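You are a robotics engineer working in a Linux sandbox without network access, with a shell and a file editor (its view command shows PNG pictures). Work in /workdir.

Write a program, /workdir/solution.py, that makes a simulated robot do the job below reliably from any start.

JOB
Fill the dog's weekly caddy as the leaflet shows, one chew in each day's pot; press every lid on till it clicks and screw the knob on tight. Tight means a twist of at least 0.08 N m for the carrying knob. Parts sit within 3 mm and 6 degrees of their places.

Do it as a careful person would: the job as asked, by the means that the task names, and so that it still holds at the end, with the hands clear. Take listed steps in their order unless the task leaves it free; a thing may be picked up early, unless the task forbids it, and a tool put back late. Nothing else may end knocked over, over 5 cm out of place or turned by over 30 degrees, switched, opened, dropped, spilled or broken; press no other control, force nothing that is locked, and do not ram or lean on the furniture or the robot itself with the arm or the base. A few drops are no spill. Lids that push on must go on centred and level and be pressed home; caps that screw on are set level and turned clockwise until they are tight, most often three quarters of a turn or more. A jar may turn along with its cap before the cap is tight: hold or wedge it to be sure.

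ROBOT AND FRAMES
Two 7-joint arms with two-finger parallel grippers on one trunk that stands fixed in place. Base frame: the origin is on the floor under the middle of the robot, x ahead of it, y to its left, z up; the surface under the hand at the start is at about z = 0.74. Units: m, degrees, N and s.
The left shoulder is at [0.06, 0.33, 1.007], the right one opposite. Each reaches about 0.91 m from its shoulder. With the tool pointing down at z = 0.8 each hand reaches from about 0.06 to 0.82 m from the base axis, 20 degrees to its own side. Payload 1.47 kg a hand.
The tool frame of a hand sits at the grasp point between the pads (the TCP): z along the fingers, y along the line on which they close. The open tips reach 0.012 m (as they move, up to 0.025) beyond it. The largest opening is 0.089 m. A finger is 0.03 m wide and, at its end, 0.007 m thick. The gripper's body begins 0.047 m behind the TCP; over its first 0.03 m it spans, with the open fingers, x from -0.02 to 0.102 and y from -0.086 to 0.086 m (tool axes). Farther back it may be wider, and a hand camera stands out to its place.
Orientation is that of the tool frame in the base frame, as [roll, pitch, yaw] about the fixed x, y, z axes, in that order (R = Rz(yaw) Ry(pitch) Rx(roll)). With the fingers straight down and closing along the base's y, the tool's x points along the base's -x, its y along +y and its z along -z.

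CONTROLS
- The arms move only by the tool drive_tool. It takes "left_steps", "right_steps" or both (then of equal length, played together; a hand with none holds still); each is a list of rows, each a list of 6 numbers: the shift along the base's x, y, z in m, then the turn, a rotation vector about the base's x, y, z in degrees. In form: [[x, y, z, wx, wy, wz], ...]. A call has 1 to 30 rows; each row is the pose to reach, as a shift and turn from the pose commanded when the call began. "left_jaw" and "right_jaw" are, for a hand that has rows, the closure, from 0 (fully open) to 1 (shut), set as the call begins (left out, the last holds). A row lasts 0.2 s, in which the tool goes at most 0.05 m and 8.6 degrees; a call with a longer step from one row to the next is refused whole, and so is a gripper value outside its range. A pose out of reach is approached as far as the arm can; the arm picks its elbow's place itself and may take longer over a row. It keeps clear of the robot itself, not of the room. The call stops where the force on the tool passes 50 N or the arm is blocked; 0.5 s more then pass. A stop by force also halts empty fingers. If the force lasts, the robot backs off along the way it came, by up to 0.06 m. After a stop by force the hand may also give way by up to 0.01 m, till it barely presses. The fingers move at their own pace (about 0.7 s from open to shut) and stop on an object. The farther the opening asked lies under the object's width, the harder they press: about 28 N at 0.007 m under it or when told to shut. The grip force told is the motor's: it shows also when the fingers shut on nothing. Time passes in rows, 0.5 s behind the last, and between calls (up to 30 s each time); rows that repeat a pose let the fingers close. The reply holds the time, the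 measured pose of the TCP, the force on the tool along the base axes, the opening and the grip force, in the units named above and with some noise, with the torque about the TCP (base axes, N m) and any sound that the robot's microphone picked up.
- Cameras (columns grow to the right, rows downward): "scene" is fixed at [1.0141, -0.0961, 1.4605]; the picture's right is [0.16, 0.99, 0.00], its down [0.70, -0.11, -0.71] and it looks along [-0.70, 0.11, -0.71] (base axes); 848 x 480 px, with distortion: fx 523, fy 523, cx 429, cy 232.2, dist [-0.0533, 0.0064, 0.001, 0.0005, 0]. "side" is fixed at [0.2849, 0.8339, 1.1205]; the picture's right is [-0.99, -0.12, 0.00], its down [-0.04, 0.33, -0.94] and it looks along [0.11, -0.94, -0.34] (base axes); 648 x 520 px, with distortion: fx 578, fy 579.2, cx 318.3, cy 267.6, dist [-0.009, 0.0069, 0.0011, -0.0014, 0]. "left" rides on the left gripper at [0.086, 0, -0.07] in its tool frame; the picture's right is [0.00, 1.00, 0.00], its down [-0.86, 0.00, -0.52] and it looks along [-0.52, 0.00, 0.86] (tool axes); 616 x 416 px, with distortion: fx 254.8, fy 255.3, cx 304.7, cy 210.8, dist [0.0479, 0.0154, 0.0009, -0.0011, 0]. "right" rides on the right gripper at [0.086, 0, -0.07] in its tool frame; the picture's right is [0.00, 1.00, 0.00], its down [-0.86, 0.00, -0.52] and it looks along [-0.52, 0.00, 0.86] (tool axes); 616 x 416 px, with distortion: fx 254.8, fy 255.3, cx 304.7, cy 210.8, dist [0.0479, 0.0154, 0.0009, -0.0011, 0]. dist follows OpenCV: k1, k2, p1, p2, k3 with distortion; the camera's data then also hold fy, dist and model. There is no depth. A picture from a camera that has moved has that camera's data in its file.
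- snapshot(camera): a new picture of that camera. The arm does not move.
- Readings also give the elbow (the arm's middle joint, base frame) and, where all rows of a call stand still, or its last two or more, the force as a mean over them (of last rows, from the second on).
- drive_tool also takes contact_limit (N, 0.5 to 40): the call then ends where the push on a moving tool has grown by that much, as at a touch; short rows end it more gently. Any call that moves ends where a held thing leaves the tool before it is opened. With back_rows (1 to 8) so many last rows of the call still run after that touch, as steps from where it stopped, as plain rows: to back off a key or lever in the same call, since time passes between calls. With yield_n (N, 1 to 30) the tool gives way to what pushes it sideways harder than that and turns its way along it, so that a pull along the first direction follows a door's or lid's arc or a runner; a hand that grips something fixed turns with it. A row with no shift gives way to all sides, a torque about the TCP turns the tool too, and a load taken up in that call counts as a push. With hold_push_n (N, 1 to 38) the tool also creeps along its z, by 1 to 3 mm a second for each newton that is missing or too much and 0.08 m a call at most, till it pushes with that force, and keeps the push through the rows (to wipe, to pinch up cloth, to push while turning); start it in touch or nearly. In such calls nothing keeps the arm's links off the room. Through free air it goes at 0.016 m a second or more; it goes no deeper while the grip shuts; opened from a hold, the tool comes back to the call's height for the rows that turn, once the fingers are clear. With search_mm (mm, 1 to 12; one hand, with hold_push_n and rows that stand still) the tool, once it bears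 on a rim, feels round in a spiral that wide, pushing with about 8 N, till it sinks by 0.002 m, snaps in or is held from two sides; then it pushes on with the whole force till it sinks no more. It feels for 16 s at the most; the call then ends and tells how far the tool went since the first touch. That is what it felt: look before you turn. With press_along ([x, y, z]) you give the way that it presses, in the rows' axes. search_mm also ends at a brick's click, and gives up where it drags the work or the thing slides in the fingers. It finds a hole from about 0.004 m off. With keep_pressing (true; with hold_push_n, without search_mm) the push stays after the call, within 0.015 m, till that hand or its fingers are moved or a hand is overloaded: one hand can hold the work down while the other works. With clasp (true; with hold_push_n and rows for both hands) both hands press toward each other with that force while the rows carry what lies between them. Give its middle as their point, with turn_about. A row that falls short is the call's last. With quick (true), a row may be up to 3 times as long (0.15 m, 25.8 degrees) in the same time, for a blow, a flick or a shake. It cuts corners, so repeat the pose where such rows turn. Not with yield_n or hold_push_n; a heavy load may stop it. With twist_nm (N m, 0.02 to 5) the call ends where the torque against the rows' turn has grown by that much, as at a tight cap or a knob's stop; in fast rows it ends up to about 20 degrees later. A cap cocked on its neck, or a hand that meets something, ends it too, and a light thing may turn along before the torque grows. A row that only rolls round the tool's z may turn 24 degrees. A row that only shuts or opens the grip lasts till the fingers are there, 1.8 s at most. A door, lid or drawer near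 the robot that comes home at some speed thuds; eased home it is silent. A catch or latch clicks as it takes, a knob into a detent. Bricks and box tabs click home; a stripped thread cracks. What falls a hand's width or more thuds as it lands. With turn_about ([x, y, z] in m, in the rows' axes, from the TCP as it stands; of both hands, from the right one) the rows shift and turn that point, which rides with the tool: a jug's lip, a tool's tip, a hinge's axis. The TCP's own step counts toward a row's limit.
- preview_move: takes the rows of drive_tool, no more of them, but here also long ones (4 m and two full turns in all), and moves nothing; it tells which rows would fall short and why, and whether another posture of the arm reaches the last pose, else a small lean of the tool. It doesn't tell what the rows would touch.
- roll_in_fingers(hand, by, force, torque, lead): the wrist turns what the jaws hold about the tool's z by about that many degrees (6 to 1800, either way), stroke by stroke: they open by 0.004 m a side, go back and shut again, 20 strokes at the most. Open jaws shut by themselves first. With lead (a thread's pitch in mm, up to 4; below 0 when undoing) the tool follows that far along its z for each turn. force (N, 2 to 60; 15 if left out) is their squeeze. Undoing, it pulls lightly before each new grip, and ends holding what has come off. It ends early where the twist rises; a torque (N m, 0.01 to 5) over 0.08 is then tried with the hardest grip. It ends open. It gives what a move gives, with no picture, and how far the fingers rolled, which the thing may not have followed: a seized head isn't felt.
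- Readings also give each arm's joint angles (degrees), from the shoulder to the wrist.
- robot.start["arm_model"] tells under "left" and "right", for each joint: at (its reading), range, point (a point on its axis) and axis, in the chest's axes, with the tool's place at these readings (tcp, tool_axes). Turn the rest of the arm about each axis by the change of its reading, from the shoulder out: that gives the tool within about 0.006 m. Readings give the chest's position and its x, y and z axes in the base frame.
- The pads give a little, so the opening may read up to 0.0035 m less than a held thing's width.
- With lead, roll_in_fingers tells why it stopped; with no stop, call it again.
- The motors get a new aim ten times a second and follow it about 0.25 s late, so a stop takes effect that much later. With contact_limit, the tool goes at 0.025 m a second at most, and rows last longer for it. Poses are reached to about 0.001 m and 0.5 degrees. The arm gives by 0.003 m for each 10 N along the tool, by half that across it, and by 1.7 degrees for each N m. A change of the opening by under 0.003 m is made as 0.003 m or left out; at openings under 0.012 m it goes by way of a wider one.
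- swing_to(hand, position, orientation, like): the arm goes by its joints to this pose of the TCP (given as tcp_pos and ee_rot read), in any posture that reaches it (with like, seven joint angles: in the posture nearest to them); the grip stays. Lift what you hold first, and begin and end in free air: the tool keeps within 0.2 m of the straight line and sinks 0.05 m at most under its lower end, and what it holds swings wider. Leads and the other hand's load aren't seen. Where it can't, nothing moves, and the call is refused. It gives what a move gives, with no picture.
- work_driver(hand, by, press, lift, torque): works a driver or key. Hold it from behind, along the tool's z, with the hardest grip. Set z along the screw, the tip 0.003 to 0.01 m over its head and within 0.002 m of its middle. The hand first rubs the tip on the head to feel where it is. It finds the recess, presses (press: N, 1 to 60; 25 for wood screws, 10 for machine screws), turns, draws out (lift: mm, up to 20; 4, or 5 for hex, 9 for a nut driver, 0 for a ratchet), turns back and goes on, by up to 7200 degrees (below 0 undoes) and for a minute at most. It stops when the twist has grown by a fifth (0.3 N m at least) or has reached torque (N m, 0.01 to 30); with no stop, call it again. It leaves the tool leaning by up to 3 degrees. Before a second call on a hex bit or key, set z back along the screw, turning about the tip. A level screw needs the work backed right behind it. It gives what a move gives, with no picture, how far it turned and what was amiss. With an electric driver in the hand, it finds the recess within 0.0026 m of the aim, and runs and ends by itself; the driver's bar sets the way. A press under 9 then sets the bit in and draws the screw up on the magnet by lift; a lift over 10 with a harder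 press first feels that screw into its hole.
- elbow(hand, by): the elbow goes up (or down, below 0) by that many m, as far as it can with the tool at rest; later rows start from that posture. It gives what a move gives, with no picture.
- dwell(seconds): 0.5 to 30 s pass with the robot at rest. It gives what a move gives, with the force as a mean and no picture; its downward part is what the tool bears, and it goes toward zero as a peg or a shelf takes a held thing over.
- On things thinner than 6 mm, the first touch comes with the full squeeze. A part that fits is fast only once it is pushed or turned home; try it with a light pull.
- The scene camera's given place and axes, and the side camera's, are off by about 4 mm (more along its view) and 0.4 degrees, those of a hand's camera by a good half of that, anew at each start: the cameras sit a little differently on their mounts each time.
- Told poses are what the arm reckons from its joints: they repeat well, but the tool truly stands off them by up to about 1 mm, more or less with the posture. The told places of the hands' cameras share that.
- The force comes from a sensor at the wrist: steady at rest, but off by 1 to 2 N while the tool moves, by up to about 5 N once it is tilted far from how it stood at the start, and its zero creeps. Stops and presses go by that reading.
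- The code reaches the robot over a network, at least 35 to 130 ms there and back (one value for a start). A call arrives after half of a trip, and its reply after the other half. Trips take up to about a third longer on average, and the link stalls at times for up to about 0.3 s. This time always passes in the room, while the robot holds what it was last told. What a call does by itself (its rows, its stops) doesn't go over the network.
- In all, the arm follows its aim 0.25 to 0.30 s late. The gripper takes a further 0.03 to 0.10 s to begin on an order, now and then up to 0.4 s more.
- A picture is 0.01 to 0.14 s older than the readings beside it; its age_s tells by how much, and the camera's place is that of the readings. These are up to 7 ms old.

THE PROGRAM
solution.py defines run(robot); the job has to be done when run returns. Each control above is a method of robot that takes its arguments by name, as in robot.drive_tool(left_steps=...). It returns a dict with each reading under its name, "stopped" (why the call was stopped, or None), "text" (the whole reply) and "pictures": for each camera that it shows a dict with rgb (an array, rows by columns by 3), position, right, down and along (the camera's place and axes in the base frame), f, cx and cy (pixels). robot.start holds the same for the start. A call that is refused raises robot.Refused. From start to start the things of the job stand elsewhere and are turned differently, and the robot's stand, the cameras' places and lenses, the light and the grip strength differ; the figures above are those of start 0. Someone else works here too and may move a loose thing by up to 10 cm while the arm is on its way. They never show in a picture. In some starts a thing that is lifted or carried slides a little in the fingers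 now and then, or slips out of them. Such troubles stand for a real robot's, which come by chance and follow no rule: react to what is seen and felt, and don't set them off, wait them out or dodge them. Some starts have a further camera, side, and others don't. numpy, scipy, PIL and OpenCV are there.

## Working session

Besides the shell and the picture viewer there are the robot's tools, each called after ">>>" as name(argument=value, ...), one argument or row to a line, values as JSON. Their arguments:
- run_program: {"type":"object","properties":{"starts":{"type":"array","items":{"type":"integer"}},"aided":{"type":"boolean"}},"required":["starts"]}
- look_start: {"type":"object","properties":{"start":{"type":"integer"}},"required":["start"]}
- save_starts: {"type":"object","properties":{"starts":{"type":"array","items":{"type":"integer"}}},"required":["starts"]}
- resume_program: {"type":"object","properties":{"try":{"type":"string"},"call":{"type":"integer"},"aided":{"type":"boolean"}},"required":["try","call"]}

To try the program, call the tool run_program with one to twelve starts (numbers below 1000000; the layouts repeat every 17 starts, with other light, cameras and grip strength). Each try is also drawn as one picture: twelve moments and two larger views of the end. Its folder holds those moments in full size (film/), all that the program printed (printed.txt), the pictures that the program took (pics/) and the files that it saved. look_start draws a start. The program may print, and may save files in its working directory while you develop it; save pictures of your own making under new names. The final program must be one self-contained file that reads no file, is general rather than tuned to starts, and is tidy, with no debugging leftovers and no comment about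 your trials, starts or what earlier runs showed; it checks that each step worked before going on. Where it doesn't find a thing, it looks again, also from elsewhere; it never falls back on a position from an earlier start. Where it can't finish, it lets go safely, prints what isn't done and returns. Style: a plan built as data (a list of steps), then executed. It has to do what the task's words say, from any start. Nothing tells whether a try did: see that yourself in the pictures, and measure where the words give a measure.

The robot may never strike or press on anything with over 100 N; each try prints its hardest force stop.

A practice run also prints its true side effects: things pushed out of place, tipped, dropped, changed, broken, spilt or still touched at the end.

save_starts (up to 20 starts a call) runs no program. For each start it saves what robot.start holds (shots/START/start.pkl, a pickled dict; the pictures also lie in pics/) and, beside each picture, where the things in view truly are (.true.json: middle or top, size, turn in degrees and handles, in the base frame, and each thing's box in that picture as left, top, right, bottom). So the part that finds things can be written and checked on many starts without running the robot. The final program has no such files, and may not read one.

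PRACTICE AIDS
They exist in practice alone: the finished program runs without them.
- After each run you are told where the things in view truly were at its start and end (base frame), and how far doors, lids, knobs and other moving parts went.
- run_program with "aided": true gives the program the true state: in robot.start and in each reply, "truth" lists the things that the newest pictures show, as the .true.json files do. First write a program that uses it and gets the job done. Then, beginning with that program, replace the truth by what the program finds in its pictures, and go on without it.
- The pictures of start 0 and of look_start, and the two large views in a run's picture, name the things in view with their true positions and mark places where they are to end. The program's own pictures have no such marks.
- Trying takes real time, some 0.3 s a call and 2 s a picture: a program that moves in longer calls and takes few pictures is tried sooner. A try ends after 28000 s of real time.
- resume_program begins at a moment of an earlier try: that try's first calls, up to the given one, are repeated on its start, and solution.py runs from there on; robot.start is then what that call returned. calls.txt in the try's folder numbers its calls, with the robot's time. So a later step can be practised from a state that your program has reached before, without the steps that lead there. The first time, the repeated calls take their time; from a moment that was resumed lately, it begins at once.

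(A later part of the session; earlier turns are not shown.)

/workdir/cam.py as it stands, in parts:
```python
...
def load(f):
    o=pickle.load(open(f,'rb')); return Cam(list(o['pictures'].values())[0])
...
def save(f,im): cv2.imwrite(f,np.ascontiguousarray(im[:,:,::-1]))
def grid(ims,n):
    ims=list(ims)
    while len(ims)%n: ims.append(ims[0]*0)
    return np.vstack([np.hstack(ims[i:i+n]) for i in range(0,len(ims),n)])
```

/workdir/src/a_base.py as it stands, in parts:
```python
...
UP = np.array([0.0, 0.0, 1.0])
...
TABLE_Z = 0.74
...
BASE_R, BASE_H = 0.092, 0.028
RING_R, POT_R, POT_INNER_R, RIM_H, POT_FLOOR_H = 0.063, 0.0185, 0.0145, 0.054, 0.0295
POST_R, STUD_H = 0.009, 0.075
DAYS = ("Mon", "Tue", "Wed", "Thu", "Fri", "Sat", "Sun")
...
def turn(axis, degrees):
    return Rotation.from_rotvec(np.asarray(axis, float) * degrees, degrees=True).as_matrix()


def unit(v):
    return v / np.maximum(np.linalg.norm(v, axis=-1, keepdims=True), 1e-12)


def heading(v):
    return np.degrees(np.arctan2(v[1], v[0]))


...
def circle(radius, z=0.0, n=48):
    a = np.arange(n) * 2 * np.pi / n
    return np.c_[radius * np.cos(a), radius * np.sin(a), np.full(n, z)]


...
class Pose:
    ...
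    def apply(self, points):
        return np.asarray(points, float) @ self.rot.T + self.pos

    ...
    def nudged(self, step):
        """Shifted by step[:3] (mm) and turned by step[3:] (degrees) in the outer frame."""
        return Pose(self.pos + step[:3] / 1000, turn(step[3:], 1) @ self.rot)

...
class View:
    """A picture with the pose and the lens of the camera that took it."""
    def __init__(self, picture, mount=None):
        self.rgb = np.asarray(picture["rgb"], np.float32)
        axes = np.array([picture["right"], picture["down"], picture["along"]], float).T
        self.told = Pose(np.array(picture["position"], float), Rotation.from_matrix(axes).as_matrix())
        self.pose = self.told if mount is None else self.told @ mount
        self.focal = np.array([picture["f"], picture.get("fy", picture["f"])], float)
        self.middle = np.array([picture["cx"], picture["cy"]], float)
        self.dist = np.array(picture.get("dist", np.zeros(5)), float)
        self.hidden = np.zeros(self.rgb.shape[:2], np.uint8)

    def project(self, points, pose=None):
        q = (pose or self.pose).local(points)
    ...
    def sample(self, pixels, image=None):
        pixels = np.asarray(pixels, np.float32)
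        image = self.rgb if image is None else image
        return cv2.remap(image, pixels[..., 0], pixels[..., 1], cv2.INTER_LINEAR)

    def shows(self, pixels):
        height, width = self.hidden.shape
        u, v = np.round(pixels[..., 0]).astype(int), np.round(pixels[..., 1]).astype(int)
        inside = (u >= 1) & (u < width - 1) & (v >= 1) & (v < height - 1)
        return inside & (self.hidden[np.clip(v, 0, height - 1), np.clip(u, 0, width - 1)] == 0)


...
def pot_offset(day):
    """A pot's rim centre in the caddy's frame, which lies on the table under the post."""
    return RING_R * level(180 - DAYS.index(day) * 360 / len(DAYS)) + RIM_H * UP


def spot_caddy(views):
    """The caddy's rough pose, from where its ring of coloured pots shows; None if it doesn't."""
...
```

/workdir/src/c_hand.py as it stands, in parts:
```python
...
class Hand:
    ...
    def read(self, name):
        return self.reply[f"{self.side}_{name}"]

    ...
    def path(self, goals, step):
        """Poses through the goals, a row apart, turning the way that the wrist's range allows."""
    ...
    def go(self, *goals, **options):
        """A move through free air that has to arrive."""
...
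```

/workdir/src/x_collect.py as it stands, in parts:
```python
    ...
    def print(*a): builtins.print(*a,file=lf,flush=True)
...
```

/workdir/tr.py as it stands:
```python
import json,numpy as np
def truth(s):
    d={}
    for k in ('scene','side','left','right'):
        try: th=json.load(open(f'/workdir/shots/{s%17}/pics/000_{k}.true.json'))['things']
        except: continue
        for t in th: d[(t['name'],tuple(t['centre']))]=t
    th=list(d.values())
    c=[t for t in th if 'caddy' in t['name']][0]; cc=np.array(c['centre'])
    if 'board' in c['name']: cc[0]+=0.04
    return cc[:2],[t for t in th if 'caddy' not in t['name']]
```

```bash
cd /workdir; for d in $(ls -d runs/* | tail -2 | head -1); do cat $d/log.txt | sed 's/, {.*}//' | cut -c1-200; done | head -40
```

```text
3.0 [-15.6, -34.6, -4.7, 144.0, -2.9, 70.7, -87.1]
8.5 [-14.9, -35.0, -5.3, 144.3, -3.3, 70.5, -86.8]
cal left 12.9 [0.3993, -0.0742, 0.8951] [4.5, 22.8, 50.8, 109.3, -21.0, 57.8, 68.4] 234 0.177
cal left 16.1 [0.433, -0.0251, 0.8739] [-14.6, 30.7, 65.4, 113.0, -33.1, 57.8, -9.8] 147 0.196
cal left 19.2 [0.4865, -0.0533, 0.8843] [-10.7, 48.9, 71.3, 95.7, -48.5, 72.1, -85.2] 66 0.136
survey left 21.9 [0.4031, 0.0344, 0.9508] [-49.9, 23.2, 98.2, 120.8, -25.2, 65.1, -29.5] 131 0.226
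survey left 24.2 [0.4041, 0.2534, 0.9523] [-94.4, 49.7, 120.8, 137.7, -42.3, 77.8, -40.7] 103 0.312
('close') left 26.7 [0.3822, 0.332, 0.8281] [-101.8, 65.6, 102.3, 151.2, -67.4, 74.5, -82.0] 49 0.393
('hover') left 28.2 [0.3357, 0.2777, 0.8078] [-99.3, 64.4, 102.8, 159.9, -69.1, 70.3, -70.6] 60 0.439
('close') left 31.5 [0.3075, 0.0676, 0.8353] [-50.4, 52.4, 99.2, 144.9, -60.0, 64.6, -86.2] 50 0.356
('hover') left 33.6 [0.2365, 0.063, 0.8148] [-48.4, 50.6, 101.1, 153.4, -61.3, 59.9, -75.2] 60 0.399
('close') left 36.7 [0.5155, 0.2056, 0.847] [-58.6, 56.2, 87.2, 120.7, -60.9, 71.6, -86.4] 52 0.242
('hover') left 38.0 [0.4586, 0.1625, 0.8268] [-57.8, 54.2, 88.2, 130.4, -62.4, 66.5, -76.4] 60 0.287
('close') left 40.1 [0.4755, 0.268, 0.8402] [-75.5, 57.2, 92.8, 132.2, -62.9, 70.3, -84.3] 51 0.296
('hover') left 41.4 [0.4246, 0.2186, 0.8198] [-73.2, 55.3, 93.4, 140.7, -64.2, 66.1, -74.0] 60 0.338
cal right 49.0 [0.402, -0.0601, 0.8942] [-22.5, -2.4, 60.6, 131.1, 2.5, 50.0, 52.7] 126 0.266
cal right 52.1 [0.4224, -0.1157, 0.874] [-20.0, -2.6, 50.3, 135.4, 3.0, 46.3, -35.5] 213 0.285
cal right 55.2 [0.4816, -0.0992, 0.8845] [-24.6, 13.1, 55.5, 122.0, -13.9, 51.0, -105.3] 296 0.227
survey right 57.7 [0.4035, -0.1777, 0.9515] [-29.0, -25.6, 47.8, 135.9, 21.0, 64.0, -83.5] 246 0.292
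survey right 59.9 [0.4036, -0.3989, 0.9512] [-39.7, -25.0, 25.9, 141.5, 12.2, 61.6, -111.7] 281 0.315
('close') right 61.5 [0.4403, -0.459, 0.8373] [-41.2, -0.8, 22.5, 141.6, 0.2, 39.0, -128.9] 309 0.315
('hover') right 63.0 [0.4162, -0.393, 0.8165] [-35.9, -5.0, 26.4, 150.3, 3.8, 34.2, -122.9] 300 0.358
('close') right 65.8 [0.3585, -0.2257, 0.8402] [-14.7, -20.8, 35.9, 157.3, 18.7, 41.3, -145.1] 311 0.396
('hover') right 67.1 [0.2969, -0.1918, 0.8202] [-3.3, -28.1, 39.0, 165.8, 27.6, 40.0, -139.8] 300 0.442
```

>>> run_program(
  starts=[13,10,15,16,6,4],
  aided=true,
)

```text
start 13: the program ran to its end; ended at 62 s after 46 calls; force stops 0; side effects: none; picture: runs/008_start13/film.png
truly, at the start (base frame, m): joint chew middle [0.542, 0.226, 0.748], turned 17.0 degrees; probiotic chew middle [0.428, -0.118, 0.76], turned 55.0 degrees; salmon chew middle [0.643, 0.053, 0.76], turned 170.0 degrees; joint chew middle [0.682, -0.003, 0.76], turned 35.0 degrees; probiotic chew middle [0.47, -0.171, 0.76], turned 53.0 degrees; joint chew middle [0.42, 0.089, 0.76], turned 120.0 degrees; salmon chew middle [0.598, 0.13, 0.76], turned -132.0 degrees; window lid middle [0.399, -0.212, 0.758], turned 34.0 degrees; window lid middle [0.413, -0.355, 0.758], turned -79.0 degrees; window lid middle [0.452, -0.278, 0.758], turned -88.0 degrees; window lid middle [0.494, -0.423, 0.758], turned -32.0 degrees; window lid middle [0.71, -0.305, 0.758], turned -63.0 degrees; window lid middle [0.636, -0.263, 0.758], turned -165.0 degrees; window lid middle [0.382, -0.29, 0.753], turned -91.0 degrees; carrying knob middle [0.43, 0.169, 0.767], turned -94.0 degrees; chew caddy parts board middle [0.555, -0.12, 0.75], turned -90.0 degrees
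truly, at the end (base frame, m): probiotic chew middle [0.428, -0.118, 0.76], turned 55.0 degrees; salmon chew middle [0.643, 0.053, 0.76], turned 170.0 degrees; joint chew middle [0.682, -0.003, 0.76], turned 35.0 degrees; probiotic chew middle [0.47, -0.171, 0.76], turned 53.0 degrees; joint chew middle [0.42, 0.089, 0.76], turned 120.0 degrees; salmon chew middle [0.598, 0.13, 0.76], turned -132.0 degrees; window lid middle [0.399, -0.212, 0.758], turned 34.0 degrees; window lid middle [0.413, -0.355, 0.758], turned -79.0 degrees; window lid middle [0.452, -0.278, 0.758], turned -88.0 degrees; window lid middle [0.494, -0.423, 0.758], turned -32.0 degrees; window lid middle [0.71, -0.305, 0.758], turned -63.0 degrees; window lid middle [0.636, -0.263, 0.758], turned -165.0 degrees; window lid middle [0.382, -0.29, 0.753], turned -91.0 degrees

start 10: the program ran to its end; ended at 55 s after 42 calls; force stops 0; side effects: none; picture: runs/008_start10/film.png
truly, at the start (base frame, m): joint chew middle [0.4, -0.032, 0.76], turned 76.0 degrees; probiotic chew middle [0.432, 0.388, 0.76], turned 23.0 degrees; salmon chew middle [0.6, 0.296, 0.76], turned -7.0 degrees; joint chew middle [0.41, 0.199, 0.76], turned 2.0 degrees; probiotic chew middle [0.532, 0.255, 0.76], turned -104.0 degrees; joint chew middle [0.506, 0.415, 0.749], turned -15.0 degrees; salmon chew middle [0.531, 0.3, 0.76], turned 99.0 degrees; window lid middle [0.465, 0.239, 0.758], turned -24.0 degrees; window lid middle [0.514, -0.114, 0.758], turned 84.0 degrees; window lid middle [0.534, -0.186, 0.758], turned 53.0 degrees; window lid middle [0.422, -0.209, 0.758], turned -104.0 degrees; window lid middle [0.696, -0.109, 0.758], turned -124.0 degrees; window lid middle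 [0.679, -0.226, 0.758], turned 155.0 degrees; window lid middle [0.398, 0.05, 0.758], turned 112.0 degrees; carrying knob middle [0.599, -0.086, 0.767], turned 9.0 degrees; chew caddy parts board middle [0.555, 0.08, 0.75], turned -90.0 degrees
truly, at the end (base frame, m): joint chew middle [0.4, -0.032, 0.76], turned 76.0 degrees; probiotic chew middle [0.432, 0.388, 0.76], turned 23.0 degrees; salmon chew middle [0.6, 0.296, 0.76], turned -7.0 degrees; joint chew middle [0.41, 0.199, 0.76], turned 2.0 degrees; probiotic chew middle [0.532, 0.255, 0.76], turned -104.0 degrees; joint chew middle [0.506, 0.415, 0.749], turned -15.0 degrees; salmon chew middle [0.531, 0.3, 0.76], turned 99.0 degrees; window lid middle [0.465, 0.239, 0.758], turned -24.0 degrees; window lid middle [0.514, -0.114, 0.758], turned 84.0 degrees; window lid middle [0.534, -0.186, 0.758], turned 53.0 degrees; window lid middle [0.422, -0.209, 0.758], turned -104.0 degrees; window lid middle [0.696, -0.109, 0.758], turned -124.0 degrees; window lid middle [0.679, -0.226, 0.758], turned 155.0 degrees; window lid middle [0.398, 0.05, 0.758], turned 112.0 degrees; carrying knob middle [0.599, -0.086, 0.767], turned 9.0 degrees

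start 15: the program ran to its end; ended at 70 s after 46 calls; force stops 0; side effects: none; picture: runs/008_start15/film.png
truly, at the start (base frame, m): joint chew middle [0.402, -0.21, 0.76], turned 131.0 degrees; probiotic chew middle [0.552, 0.106, 0.76], turned -105.0 degrees; salmon chew middle [0.346, 0.105, 0.76], turned -2.0 degrees; joint chew middle [0.533, 0.07, 0.76], turned -24.0 degrees; probiotic chew middle [0.492, 0.152, 0.76], turned -120.0 degrees; joint chew middle [0.6, 0.043, 0.76], turned -66.0 degrees; salmon chew middle [0.56, 0.145, 0.76], turned 135.0 degrees; window lid middle [0.644, -0.261, 0.758], turned 55.0 degrees; window lid middle [0.373, -0.132, 0.758], turned 120.0 degrees; window lid middle [0.436, -0.287, 0.758], turned -28.0 degrees; window lid middle [0.641, -0.404, 0.758], turned -151.0 degrees; window lid middle [0.335, -0.346, 0.754], turned -92.0 degrees; window lid middle [0.51, -0.451, 0.754], turned 110.0 degrees; window lid middle [0.355, -0.435, 0.755], turned 114.0 degrees; carrying knob middle [0.416, -0.352, 0.767], turned 75.0 degrees; weekly chew caddy middle [0.545, -0.12, 0.783], turned -90.0 degrees
truly, at the end (base frame, m): joint chew middle [0.446, -0.247, 0.76], turned 132.0 degrees; probiotic chew middle [0.552, 0.106, 0.76], turned -105.0 degrees; salmon chew middle [0.346, 0.105, 0.76], turned -2.0 degrees; joint chew middle [0.533, 0.07, 0.76], turned -24.0 degrees; probiotic chew middle [0.492, 0.152, 0.76], turned -120.0 degrees; joint chew middle [0.6, 0.043, 0.76], turned -66.0 degrees; salmon chew middle [0.56, 0.145, 0.76], turned 135.0 degrees; window lid middle [0.644, -0.261, 0.758], turned 55.0 degrees; window lid middle [0.373, -0.132, 0.758], turned 120.0 degrees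; window lid middle [0.436, -0.287, 0.758], turned -28.0 degrees; window lid middle [0.641, -0.404, 0.758], turned -151.0 degrees; window lid middle [0.335, -0.346, 0.754], turned -92.0 degrees; window lid middle [0.51, -0.451, 0.754], turned 110.0 degrees; window lid middle [0.355, -0.435, 0.755], turned 114.0 degrees; carrying knob middle [0.416, -0.352, 0.767], turned 75.0 degrees; chew caddy parts board middle [0.505, -0.12, 0.75], turned -90.0 degrees

start 16: the program ran to its end; ended at 63 s after 46 calls; force stops 0; side effects: none; picture: runs/008_start16/film.png
truly, at the start (base frame, m): joint chew middle [0.405, -0.05, 0.76], turned 102.0 degrees; probiotic chew middle [0.577, 0.317, 0.76], turned 160.0 degrees; salmon chew middle [0.415, 0.079, 0.76], turned -82.0 degrees; joint chew middle [0.421, 0.176, 0.76], turned 0.0 degrees; probiotic chew middle [0.424, 0.336, 0.76], turned -1.0 degrees; joint chew middle [0.457, 0.32, 0.76], turned 119.0 degrees; salmon chew middle [0.44, 0.252, 0.76], turned -39.0 degrees; window lid middle [0.473, -0.105, 0.758], turned 123.0 degrees; window lid middle [0.478, -0.256, 0.758], turned -12.0 degrees; window lid middle [0.552, -0.121, 0.758], turned -89.0 degrees; window lid middle [0.391, -0.224, 0.757], turned 156.0 degrees; window lid middle [0.691, -0.176, 0.758], turned 129.0 degrees; window lid middle [0.576, -0.299, 0.754], turned 145.0 degrees; window lid middle [0.542, -0.203, 0.758], turned -179.0 degrees; carrying knob middle [0.568, 0.224, 0.767], turned 94.0 degrees; chew caddy parts board middle [0.555, 0.03, 0.75], turned -90.0 degrees
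truly, at the end (base frame, m): joint chew middle [0.405, -0.05, 0.76], turned 102.0 degrees; probiotic chew middle [0.577, 0.317, 0.76], turned 160.0 degrees; salmon chew middle [0.415, 0.079, 0.76], turned -82.0 degrees; joint chew middle [0.421, 0.176, 0.76], turned 0.0 degrees; probiotic chew middle [0.424, 0.336, 0.76], turned -1.0 degrees; joint chew middle [0.457, 0.32, 0.76], turned 119.0 degrees; salmon chew middle [0.44, 0.252, 0.76], turned -39.0 degrees; window lid middle [0.473, -0.105, 0.758], turned 123.0 degrees; window lid middle [0.478, -0.256, 0.758], turned -12.0 degrees; window lid middle [0.552, -0.121, 0.758], turned -89.0 degrees; window lid middle [0.391, -0.224, 0.757], turned 156.0 degrees; window lid middle [0.691, -0.176, 0.758], turned 129.0 degrees; window lid middle [0.576, -0.299, 0.754], turned 145.0 degrees; window lid middle [0.542, -0.203, 0.758], turned -179.0 degrees; carrying knob middle [0.568, 0.224, 0.767], turned 94.0 degrees

start 6: the program ran to its end; ended at 64 s after 46 calls; force stops 0; side effects: none; picture: runs/008_start6/film.png
truly, at the start (base frame, m): joint chew middle [0.413, -0.135, 0.748], turned -82.0 degrees; probiotic chew middle [0.593, 0.326, 0.748], turned 86.0 degrees; salmon chew middle [0.457, -0.023, 0.76], turned -4.0 degrees; joint chew middle [0.635, 0.241, 0.76], turned -71.0 degrees; probiotic chew middle [0.61, 0.201, 0.76], turned -155.0 degrees; joint chew middle [0.561, 0.26, 0.76], turned 75.0 degrees; salmon chew middle [0.49, 0.009, 0.76], turned 155.0 degrees; window lid middle [0.452, -0.242, 0.758], turned -29.0 degrees; window lid middle [0.745, -0.193, 0.758], turned 53.0 degrees; window lid middle [0.633, -0.184, 0.758], turned 36.0 degrees; window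 lid middle [0.569, -0.265, 0.758], turned 143.0 degrees; window lid middle [0.478, -0.329, 0.758], turned 23.0 degrees; window lid middle [0.706, -0.292, 0.758], turned 117.0 degrees; window lid middle [0.491, -0.162, 0.758], turned 179.0 degrees; carrying knob middle [0.507, 0.082, 0.767], turned -84.0 degrees; chew caddy parts board middle [0.605, -0.02, 0.75], turned -90.0 degrees
truly, at the end (base frame, m): joint chew middle [0.413, -0.135, 0.748], turned -82.0 degrees; probiotic chew middle [0.593, 0.326, 0.748], turned 86.0 degrees; salmon chew middle [0.457, -0.023, 0.76], turned -4.0 degrees; joint chew middle [0.635, 0.241, 0.76], turned -71.0 degrees; probiotic chew middle [0.61, 0.201, 0.76], turned -155.0 degrees; joint chew middle [0.561, 0.26, 0.76], turned 75.0 degrees; salmon chew middle [0.49, 0.009, 0.76], turned 155.0 degrees; window lid middle [0.452, -0.242, 0.758], turned -29.0 degrees; window lid middle [0.745, -0.193, 0.758], turned 53.0 degrees; window lid middle [0.633, -0.184, 0.758], turned 36.0 degrees; window lid middle [0.569, -0.265, 0.758], turned 143.0 degrees; window lid middle [0.478, -0.329, 0.758], turned 23.0 degrees; window lid middle [0.706, -0.292, 0.758], turned 117.0 degrees; window lid middle [0.491, -0.162, 0.758], turned 179.0 degrees; carrying knob middle [0.507, 0.082, 0.767], turned -84.0 degrees

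start 4: the program ran to its end; ended at 72 s after 50 calls; force stops 0; side effects: none; picture: runs/008_start4/film.png
truly, at the start (base frame, m): joint chew middle [0.424, 0.334, 0.76], turned -168.0 degrees; probiotic chew middle [0.648, 0.16, 0.76], turned -102.0 degrees; salmon chew middle [0.421, 0.101, 0.76], turned 130.0 degrees; joint chew middle [0.459, -0.078, 0.76], turned 21.0 degrees; probiotic chew middle [0.45, 0.002, 0.76], turned 66.0 degrees; joint chew middle [0.551, 0.377, 0.748], turned -87.0 degrees; salmon chew middle [0.424, 0.228, 0.76], turned 164.0 degrees; window lid middle [0.525, -0.211, 0.758], turned -38.0 degrees; window lid middle [0.425, -0.179, 0.758], turned 134.0 degrees; window lid middle [0.675, -0.18, 0.758], turned -85.0 degrees; window lid middle [0.392, -0.272, 0.755], turned 31.0 degrees; window lid middle [0.387, -0.023, 0.755], turned -162.0 degrees; window lid middle [0.596, -0.122, 0.758], turned -94.0 degrees; window lid middle [0.616, -0.285, 0.758], turned -76.0 degrees; carrying knob middle [0.381, 0.051, 0.755], turned 58.0 degrees; weekly chew caddy middle [0.595, 0.03, 0.783], turned -90.0 degrees
truly, at the end (base frame, m): joint chew middle [0.424, 0.334, 0.76], turned -168.0 degrees; probiotic chew middle [0.648, 0.16, 0.76], turned -102.0 degrees; salmon chew middle [0.421, 0.101, 0.76], turned 130.0 degrees; joint chew middle [0.459, -0.078, 0.76], turned 21.0 degrees; probiotic chew middle [0.45, 0.002, 0.76], turned 66.0 degrees; joint chew middle [0.551, 0.377, 0.748], turned -87.0 degrees; salmon chew middle [0.424, 0.228, 0.76], turned 164.0 degrees; window lid middle [0.525, -0.211, 0.758], turned -38.0 degrees; window lid middle [0.425, -0.179, 0.758], turned 134.0 degrees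; window lid middle [0.675, -0.18, 0.758], turned -85.0 degrees; window lid middle [0.392, -0.272, 0.755], turned 31.0 degrees; window lid middle [0.387, -0.023, 0.755], turned -162.0 degrees; window lid middle [0.596, -0.122, 0.758], turned -94.0 degrees; window lid middle [0.616, -0.285, 0.758], turned -76.0 degrees; carrying knob middle [0.381, 0.051, 0.755], turned 58.0 degrees
```

```bash
cd /workdir; grep -h SETBACK runs/00[78]*/log.txt | cut -c1-200; cat > ld.py <<'E'
import sys,pickle,glob; sys.path.insert(0,'/workdir/src')
import numpy as np, cv2
from tr import truth
from cam import save,grid
def sets():
    for f in sorted(glob.glob('/workdir/runs/*/data.pkl')):
        yield int(f.split('start')[1].split('/')[0]),pickle.load(open(f,'rb'))
E
python3 -c "
from ld import *
ims=[]
for s,d in sets():
    if s in (2,13,15): ims+=[x['pic']['rgb'][:300] for x in d if x['tag']=='survey']
save('v/a.png',grid(ims,3))"
```

```text
(no output)
```

View /workdir/v/a.png

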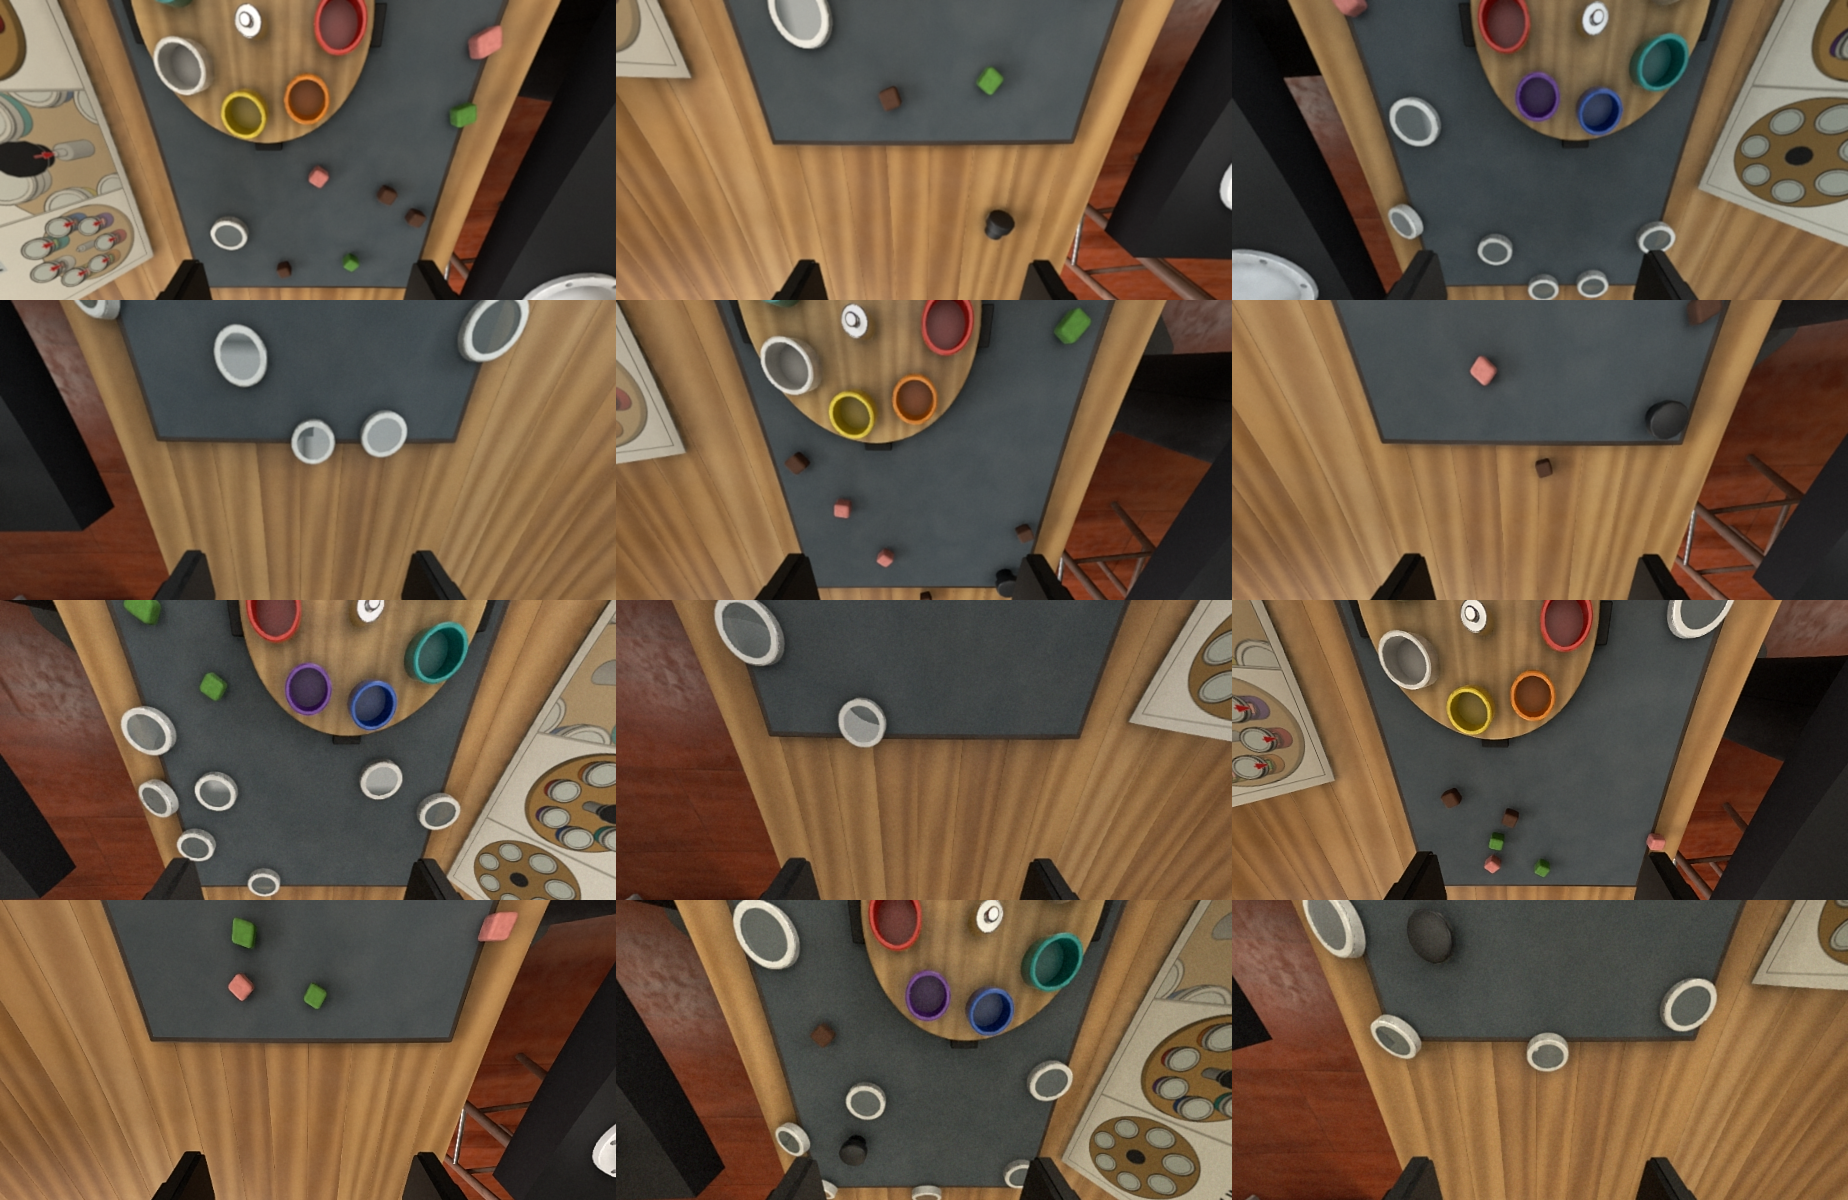

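```bash
cd /workdir
cat > src/b_fit.py <<'E'


# ---------------------------------------------------------------- fitting outlines to pictures

@dataclass
class Edges:
    """Points of a model and where their edges were found in a view."""
    view: View
    points: np.ndarray
    normals: np.ndarray
    found: np.ndarray
    clear: np.ndarray

    def misses(self, pose, camera=None):
        return ((self.view.project(pose.apply(self.points), camera) - self.found) * self.normals).sum(1)

    def errors(self, pose, camera=None):
        return self.misses(pose, camera)[self.clear]


def find_edges(view, pose, points, normals, reach, image, least):
    """Looks along each normal for the steepest fall of `image` (any change, if it has colours)."""
    pixels = view.project(pose.apply(points))
    shown = view.shows(pixels) & view.shows(pixels + 2 * normals) & view.shows(pixels - 2 * normals)
    points, normals, pixels = points[shown], normals[shown], pixels[shown]
    if not len(points):
        return Edges(view, points, normals, pixels, np.zeros(0, bool))
    steps = np.arange(-reach - 2, reach + 2.01, 0.5)
    tangents = normals[:, ::-1] * [1, -1]
    lines = pixels[:, None] + steps[:, None] * normals[:, None]
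    profile = np.mean([view.sample(lines + k * tangents[:, None], image) for k in (-1, 0, 1)], 0)
    slope = 2 * ndimage.gaussian_filter1d(profile, 1.2, axis=1, order=1, mode="nearest")
    slope = np.linalg.norm(slope, axis=2) if slope.ndim == 3 else -slope
    peaks = (slope > np.roll(slope, 1, 1)) & (slope >= np.roll(slope, -1, 1)) & (abs(steps) <= reach)
    best = (np.where(peaks, slope, 0) * np.exp(-0.5 * (steps / reach) ** 2)).argmax(1).clip(1, len(steps) - 2)
    before, at, after = (slope[np.arange(len(best)), best + k] for k in (-1, 0, 1))
    offset = steps[best] + 0.25 * np.clip((before - after) / np.minimum(before - 2 * at + after, -1e-9), -2, 2)
    clear = peaks[np.arange(len(best)), best] & (at > least)
    return Edges(view, points, normals, pixels + offset[:, None] * normals, clear)


def rim_edges(view, caddy, day, reach):
    """The inner edge of an open pot's bright rim."""
    points = circle(POT_INNER_R, n=32) + pot_offset(day)
    pixels = view.project(caddy.apply(points))
    along = np.roll(pixels, -1, 0) - np.roll(pixels, 1, 0)
    normals = unit(along[:, ::-1] * [1, -1])
    normals *= np.sign(((pixels.mean(0) - pixels) * normals).sum(1))[:, None]
    return find_edges(view, caddy, points, normals, reach, view.brightness, 0.04)


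def solve(errors, spreads, scale=0.4):
    """The small step that makes the errors (pixels) least; spreads says how far each value may go."""
    spreads = np.asarray(spreads, float)
    free = spreads > 0

    def step(values):
        full = np.zeros(len(spreads))
        full[free] = values
        return full

    def costs(values):
        e = errors(step(values)) / scale
        return np.r_[np.sign(e) * np.sqrt(np.log1p(e * e)), values / spreads[free]]

    return step(least_squares(costs, np.zeros(free.sum()), method="lm", x_scale=1.0, max_nfev=150,
                              xtol=1e-3, ftol=1e-4).x)


def agreement(edges, pose, within=1.0):
    """How many of the looked-for edge points lie on the model, and their share."""
    good = sum((abs(e.errors(pose)) < within).sum() for e in edges)
    return good, good / max(1, sum(len(e.clear) for e in edges))


def calibrate(views, caddy):
    """The camera's true seat on the hand and the caddy's pose, from several views of the open pots."""
    placed = []
    for view in views:
        pose = spot_caddy([view]) or caddy
        for reach in (8, 6, 3):
            edges = [rim_edges(view, pose, day, reach) for day in DAYS]
            pose = pose.nudged(solve(lambda s: np.concatenate([e.errors(pose.nudged(s)) for e in edges]),
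                                     [10, 10, 5, 1, 1, 5], reach / 4))
        placed.append(pose)
    edges = [rim_edges(view, pose, day, 2) for view, pose in zip(views, placed) for day in DAYS]
    edges = [Edges(v, *(np.concatenate([getattr(e, name) for e in edges if e.view is v])
                        for name in ("points", "normals", "found", "clear"))) for v in views]
    seat, start = Pose(np.zeros(3)), Pose(np.r_[placed[0].pos[:2], TABLE_Z], turn(UP, heading(placed[0].rot[:, 0])))
    for scale in (3, 0.4):
        step = solve(lambda s: np.concatenate([e.errors(start.nudged(s[:6]), e.view.told @ seat.nudged(s[6:]))
                                               for e in edges]),
                     [20, 20, 0, 0, 0, 10, 5, 5, 5, 0.5, 0.5, 0.5], scale)
        start, seat = start.nudged(step[:6]), seat.nudged(step[6:])
    for view in views:
        view.pose = view.told @ seat
    return seat, start, agreement(edges, start), edges
E
python3 - <<'E'
s=open('/workdir/src/a_base.py').read()
s=s.replace('''        self.hidden = np.zeros(self.rgb.shape[:2], np.uint8)
''','''        self.hidden = np.zeros(self.rgb.shape[:2], np.uint8)
        self.brightness = np.log(self.rgb.max(2) + 20)
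''')
open('/workdir/src/a_base.py','w').write(s)
E
cat > t1.py <<'E'
from ld import *
import time
exec(open('src/a_base.py').read()+open('src/b_fit.py').read())
for s,d in sets():
    cc,_=truth(s)
    for side in ('left','right'):
        vs=[View(x['pic']) for x in d if x['tag']=='cal' and x['side']==side]; t=time.time()
        seat,c,q,edges=calibrate(vs,Pose(np.r_[cc,0.74]))
        err=np.concatenate([e.errors(c) for e in edges])
        # per-view pose and radii
        pv=[solve(lambda s:e.errors(c.nudged(s)),[5,5,5,0,0,3]) for e in edges]
        def f(s):
            out=[]
            for e in edges:
                k=np.argmin([np.linalg.norm(e.points-pot_offset(dd),axis=1) for dd in DAYS],0); o=np.array([pot_offset(dd) for dd in DAYS])[k]
                P=o*[1+s[0]/63,1+s[0]/63,1]+(e.points-o)*(1+s[1]/14.5)
                out.append(replace(e,points=P).errors(c.nudged(s[2:8]),e.view.told@seat.nudged(s[8:])))
            return np.concatenate(out)
        r=solve(f,[3,3,20, 20, 0, 0, 0, 10, 5, 5, 5, 0.5, 0.5, 0.5])
        print(s,side,np.round((c.pos[:2]-cc)*1000,1),round(heading(c.rot[:,0]),1),'seat',np.round(seat.pos*1000,1),np.round(Rotation.from_matrix(seat.rot).as_rotvec(degrees=True),2),q[0],round(q[1],2),round(np.median(abs(err)),2),'dR',np.round(r[:2],2),'pv',np.round(np.abs(pv).max(0)[:3],2),round(time.time()-t,1))
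E
python3 t1.py
```

```text
1 left [0.  0.8] -0.1 seat [ 3.1 -2.   2.5] [ 0.04 -0.5   0.17] 435 0.72 0.47 dR [0.98 0.7 ] pv [0.14 0.07 0.4 ] 0.7
1 right [-0.4  0.9] -1.0 seat [-1.4  0.3  2.7] [-0.04  0.26  1.01] 308 0.52 0.83 dR [0.81 0.9 ] pv [0.74 0.82 1.64] 0.8
2 left [ 1. -0.] 0.4 seat [ 0.1 -1.8  1.2] [ 0.16 -0.38 -0.33] 408 0.68 0.58 dR [0.15 0.59] pv [0.21 0.04 0.18] 0.7
2 right [ 1.7 -0.5] -0.0 seat [-1.5  1.3  0.2] [ 0.08 -0.13  0.04] 386 0.65 0.57 dR [2.93 1.24] pv [0.11 0.21 0.76] 0.8
10 left [-0.8  0.2] -0.3 seat [-3.7 -0.1  4.2] [-0.13  0.58  0.33] 418 0.7 0.53 dR [2.48 1.06] pv [0.33 1.02 1.67] 0.8
10 right [ 0.5 -0.8] 0.0 seat [-0.9 -1.7  2.1] [-0.65  0.19  0.07] 298 0.51 0.81 dR [1.26 0.98] pv [0.22 0.18 0.24] 0.7
13 left [-0.8  1.1] -0.6 seat [2.  1.7 2.6] [ 0.21 -0.08  0.36] 406 0.67 0.6 dR [-0.15  0.54] pv [0.06 0.07 0.12] 0.7
13 right [-0.2  0.5] -0.4 seat [-0.8 -0.4  5.9] [ 0.23  0.33 -0.09] 279 0.47 0.79 dR [1.54 0.98] pv [0.72 0.64 1.3 ] 0.8
15 left [-1.  -0.2] -0.4 seat [-2.6  0.9  0.9] [-0.    0.12  0.08] 300 0.51 0.82 dR [1.49 1.06] pv [0.04 0.33 0.62] 0.7
15 right [-0.8 -0.1] -0.2 seat [-3.6 -1.9  2.9] [-0.39  0.71  0.12] 335 0.56 0.72 dR [1.13 0.86] pv [0.58 0.61 1.15] 0.8
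16 left [-0.1  0.7] -0.5 seat [0.2 0.1 0.3] [-0.11  0.24  0.24] 349 0.58 0.66 dR [2.58 1.24] pv [0.7  1.33 2.2 ] 0.8
16 right [0.1 1.1] 0.1 seat [ 2.2 -0.9  4.8] [-0.24 -0.09 -0.23] 345 0.59 0.7 dR [0.48 0.74] pv [0.06 0.17 0.27] 0.8
4 left [0.1 1.1] 0.6 seat [-1.4 -2.3  1.3] [-0.27  0.78 -0.08] 336 0.55 0.76 dR [1.51 1.01] pv [0.45 0.96 1.54] 0.7
4 right [0.4 1. ] -1.0 seat [-2.9  0.3  3.1] [-0.1   0.08  0.86] 289 0.49 0.84 dR [1.23 1.  ] pv [0.54 0.99 1.54] 0.7
6 left [ 0.4 -0.4] 0.5 seat [-3.1 -5.   1.5] [-0.45  0.59 -0.08] 364 0.59 0.67 dR [0.43 0.7 ] pv [0.62 0.93 1.38] 0.7
6 right [ 0.8 -0.1] -0.2 seat [ 0.8 -2.8  0.4] [-0.88 -0.    0.2 ] 395 0.66 0.6 dR [-1.28  0.21] pv [0.28 0.34 0.54] 0.7
```

```bash
cd /workdir; sed -i 's/RING_R, POT_R, POT_INNER_R, RIM_H, POT_FLOOR_H = 0.063, 0.0185, 0.0145/RING_R, POT_R, POT_INNER_R, RIM_H, POT_FLOOR_H = 0.064, 0.0185, 0.0153/' src/a_base.py
cat >> ld.py <<'E'
def draw(view,edges,pose,box=None,k=3):
    im=cv2.resize(np.clip(view.rgb,0,255).astype(np.uint8),None,fx=k,fy=k,interpolation=cv2.INTER_CUBIC)
    allp=[]
    for e in edges:
        if e.view is not view or not len(e.points): continue
        p=view.project(pose.apply(e.points)); allp.append(p)
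        for a,b,c in zip(p,e.found,e.clear):
            cv2.circle(im,tuple(int(v) for v in np.round((a+.5)*k-.5)),1,(0,255,255),-1)
            if c: cv2.circle(im,tuple(int(v) for v in np.round((b+.5)*k-.5)),1,(255,0,255),-1)
    if box:
        c=np.concatenate(allp).mean(0)*k if allp else view.project(pose.pos)*k
        im=cv2.getRectSubPix(im,(box,box),(float(np.clip(c[0],0,616*k)),float(np.clip(c[1],0,416*k))))
    return im
E
sed -i 's/r=solve(f,\[3,3,/r=solve(f,[0,3,/; s/s\[1\]\/14.5/s[1]\/15.3/' t1.py
cat >> t1.py <<'E'
        if s==15 and side=='left': save('v/a.png',grid([draw(v,edges,c,800) for v in vs[1:]],2))
E
python3 t1.py
```

```text
1 left [0.  0.8] -1.2 seat [ 2.5 -1.9 -1.2] [-0.22 -0.66  1.12] 604 1.0 0.26 dR [ 0.   -0.06] pv [0.25 0.1  0.14] 0.6
1 right [-0.5  1. ] -0.2 seat [ 0.8  1.5 -1.1] [-0.02 -0.11  0.21] 578 0.98 0.22 dR [0.   0.17] pv [0.03 0.05 0.11] 0.6
2 left [ 0.9 -0.1] 0.2 seat [-0.8 -1.6 -2.8] [-0.07 -0.16 -0.13] 602 1.0 0.19 dR [0.   0.02] pv [0.03 0.09 0.12] 0.6
2 right [ 1.7 -0.4] -0.3 seat [-0.7  1.8 -3.6] [-0.02 -0.43  0.21] 597 1.0 0.25 dR [0. 0.] pv [0.07 0.08 0.43] 0.6
10 left [-0.9  0.2] 0.9 seat [-2.4  0.9  0.7] [-0.14  0.56 -0.73] 594 1.0 0.23 dR [ 0.   -0.06] pv [0.05 0.05 0.23] 0.7
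10 right [ 0.4 -0.9] 0.9 seat [-1.2  1.2 -0.5] [-0.2   0.54 -0.7 ] 576 0.98 0.21 dR [0.   0.16] pv [0.12 0.12 0.31] 0.7
13 left [-0.7  1.1] -0.6 seat [ 2.   1.8 -1.4] [-0.03 -0.02  0.42] 604 0.99 0.18 dR [0.   0.05] pv [0.11 0.09 0.26] 0.6
13 right [-0.1  0.5] 0.3 seat [ 0.6 -0.   2.5] [ 0.01  0.11 -0.5 ] 584 0.99 0.16 dR [0.   0.09] pv [0.04 0.02 0.12] 0.7
15 left [-1.2 -0. ] 0.0 seat [-2.   1.5 -3.1] [-0.19  0.13 -0.29] 577 0.98 0.23 dR [0.   0.18] pv [0.08 0.05 0.19] 0.7
15 right [-0.5  0. ] 0.9 seat [-2.3 -0.6 -0.7] [-0.31  0.75 -0.99] 596 0.99 0.18 dR [0.   0.07] pv [0.07 0.04 0.26] 0.7
16 left [-0.1  0.7] 0.1 seat [ 0.7  0.6 -3.7] [-0.28  0.32 -0.28] 591 0.99 0.19 dR [0.  0.1] pv [0.04 0.03 0.32] 0.7
16 right [0.  1.1] -0.5 seat [ 2.2 -0.3  0.9] [-0.36 -0.29  0.36] 587 1.0 0.17 dR [0.  0.1] pv [0.03 0.05 0.18] 0.7
4 left [0.1 1.1] 1.3 seat [-1.7 -0.8 -2.5] [-0.13  1.11 -0.78] 601 0.99 0.14 dR [0.   0.12] pv [0.06 0.07 0.08] 0.7
4 right [0.3 1.1] -0.4 seat [-0.8  1.4 -0.7] [-0.14 -0.37  0.35] 571 0.97 0.23 dR [0.   0.18] pv [0.06 0.04 0.12] 0.7
6 left [ 0.2 -0.5] 1.6 seat [-2.6 -3.3 -2.2] [-0.26  0.78 -1.03] 604 0.99 0.19 dR [0.   0.07] pv [0.12 0.13 0.34] 0.7
6 right [ 0.7 -0. ] -0.4 seat [ 2.2 -0.3 -2.7] [-0.41 -0.46  0.28] 599 1.0 0.21 dR [ 0.   -0.04] pv [0.07 0.11 0.45] 0.6
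```

View /workdir/v/a.png

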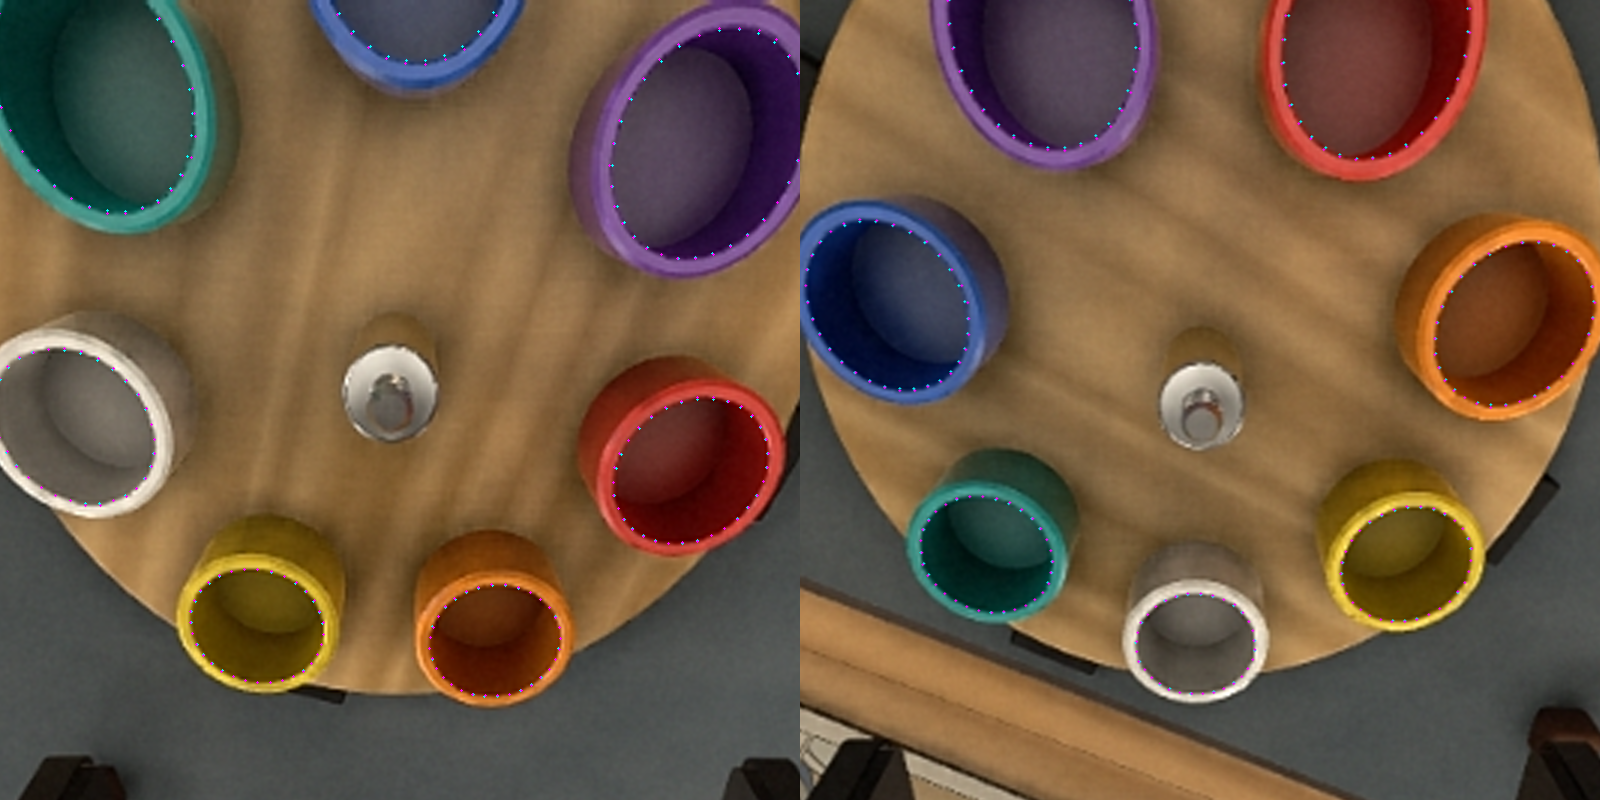

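```bash
cd /workdir; python3 - <<'E'
s=open('t1.py').read()
s=s.replace("vs=[View(x['pic']) for x in d if x['tag']=='cal' and x['side']==side]","vs=[View(x['pic']) for x in d if x['tag'] in('cal','survey') and x['side']==side][:4]")
s=s.replace("solve(f,[0,3,","solve(f,[3,3,").replace("s[0]/63","s[0]/64")
s=s.replace("'seat',np.round(seat.pos*1000,1)","'seat',np.round(vs[0].told.rot@seat.pos*1000,1)[2],np.round(seat.pos*1000,1)")
open('t1.py','w').write(s)
s=open('src/b_fit.py').read()
s=s.replace("pose = spot_caddy([view]) or caddy","pose = caddy")
open('src/b_fit.py','w').write(s)
E
python3 t1.py
```

```text
1 left [0.  0.8] -0.3 seat -0.1 [ 1.7 -2.3 -1.3] [-0.35 -0.15  0.36] 725 1.0 0.25 dR [-0.19 -0.12] pv [0.27 0.11 0.41] 0.3
1 right [-0.5  1.1] -0.2 seat 1.7 [ 1.   1.4 -1.1] [-0.07 -0.17  0.19] 694 0.98 0.21 dR [-0.21  0.12] pv [0.04 0.06 0.34] 0.3
2 left [ 0.9 -0. ] 0.0 seat 1.7 [-0.3 -1.2 -2.7] [ 0.06 -0.36 -0.03] 721 1.0 0.18 dR [0.07 0.02] pv [0.03 0.1  0.28] 0.2
2 right [ 1.6 -0.5] -0.8 seat 4.6 [-1.4  3.1 -3.5] [ 0.39 -0.37  0.77] 689 0.96 0.27 dR [0.34 0.06] pv [0.15 0.24 1.45] 0.3
10 left [-0.9  0.2] 0.2 seat -0.0 [-1.7  1.2  0.8] [-0.04  0.14 -0.16] 710 1.0 0.23 dR [ 0.15 -0.04] pv [0.08 0.08 0.27] 0.3
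10 right [ 0.4 -0.9] 0.0 seat 1.0 [-0.7  1.3 -0.5] [-0.17  0.11  0.11] 690 0.98 0.21 dR [0.04 0.17] pv [0.14 0.16 0.32] 0.3
13 left [-0.7  1.2] 0.4 seat 2.2 [ 1.5  1.7 -1.5] [-0.03  0.43 -0.44] 723 0.99 0.19 dR [-0.28 -0.03] pv [0.09 0.19 0.61] 0.3
13 right [-0.1  0.5] -0.0 seat -2.2 [ 0.8 -0.1  2.5] [-0.03 -0.05 -0.24] 699 0.99 0.16 dR [-0.15  0.06] pv [0.08 0.03 0.43] 0.3
15 left [-1.2 -0. ] -0.2 seat 3.4 [-2.   1.6 -3. ] [-0.15  0.09 -0.13] 696 0.98 0.21 dR [0.03 0.18] pv [0.09 0.05 0.18] 0.3
15 right [-0.5 -0. ] 0.1 seat 0.2 [-1.9 -0.7 -0.7] [-0.33  0.37 -0.28] 712 0.99 0.18 dR [-0.1   0.05] pv [0.09 0.06 0.32] 0.2
16 left [-0.1  0.8] -0.3 seat 3.7 [ 1.1  1.  -3.7] [-0.14  0.07  0.04] 708 0.99 0.16 dR [0.11 0.12] pv [0.04 0.05 0.32] 0.3
16 right [0.  1.1] 0.1 seat -0.8 [ 1.8 -0.2  0.8] [-0.34  0.03 -0.19] 704 1.0 0.16 dR [-0.11  0.07] pv [0.07 0.05 0.42] 0.3
4 left [0.1 1.1] 0.2 seat 1.7 [-1.2 -0.9 -2.5] [-0.15  0.59  0.28] 715 0.98 0.15 dR [-0.13  0.08] pv [0.07 0.12 0.17] 0.3
4 right [0.3 1.1] 0.0 seat 1.3 [-1.   1.5 -0.6] [-0.11 -0.19 -0.01] 685 0.98 0.24 dR [-0.05  0.17] pv [0.07 0.05 0.11] 0.3
6 left [ 0.2 -0.5] 0.4 seat -0.2 [-2.1 -4.1 -2.3] [-0.53  0.31 -0.  ] 722 0.98 0.22 dR [-0.54 -0.07] pv [0.21 0.08 1.03] 0.3
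6 right [ 0.7 -0. ] 0.0 seat 2.3 [ 1.7  0.1 -2.7] [-0.31 -0.18 -0.05] 717 1.0 0.19 dR [-0.04 -0.05] pv [0.05 0.14 0.52] 0.2
```

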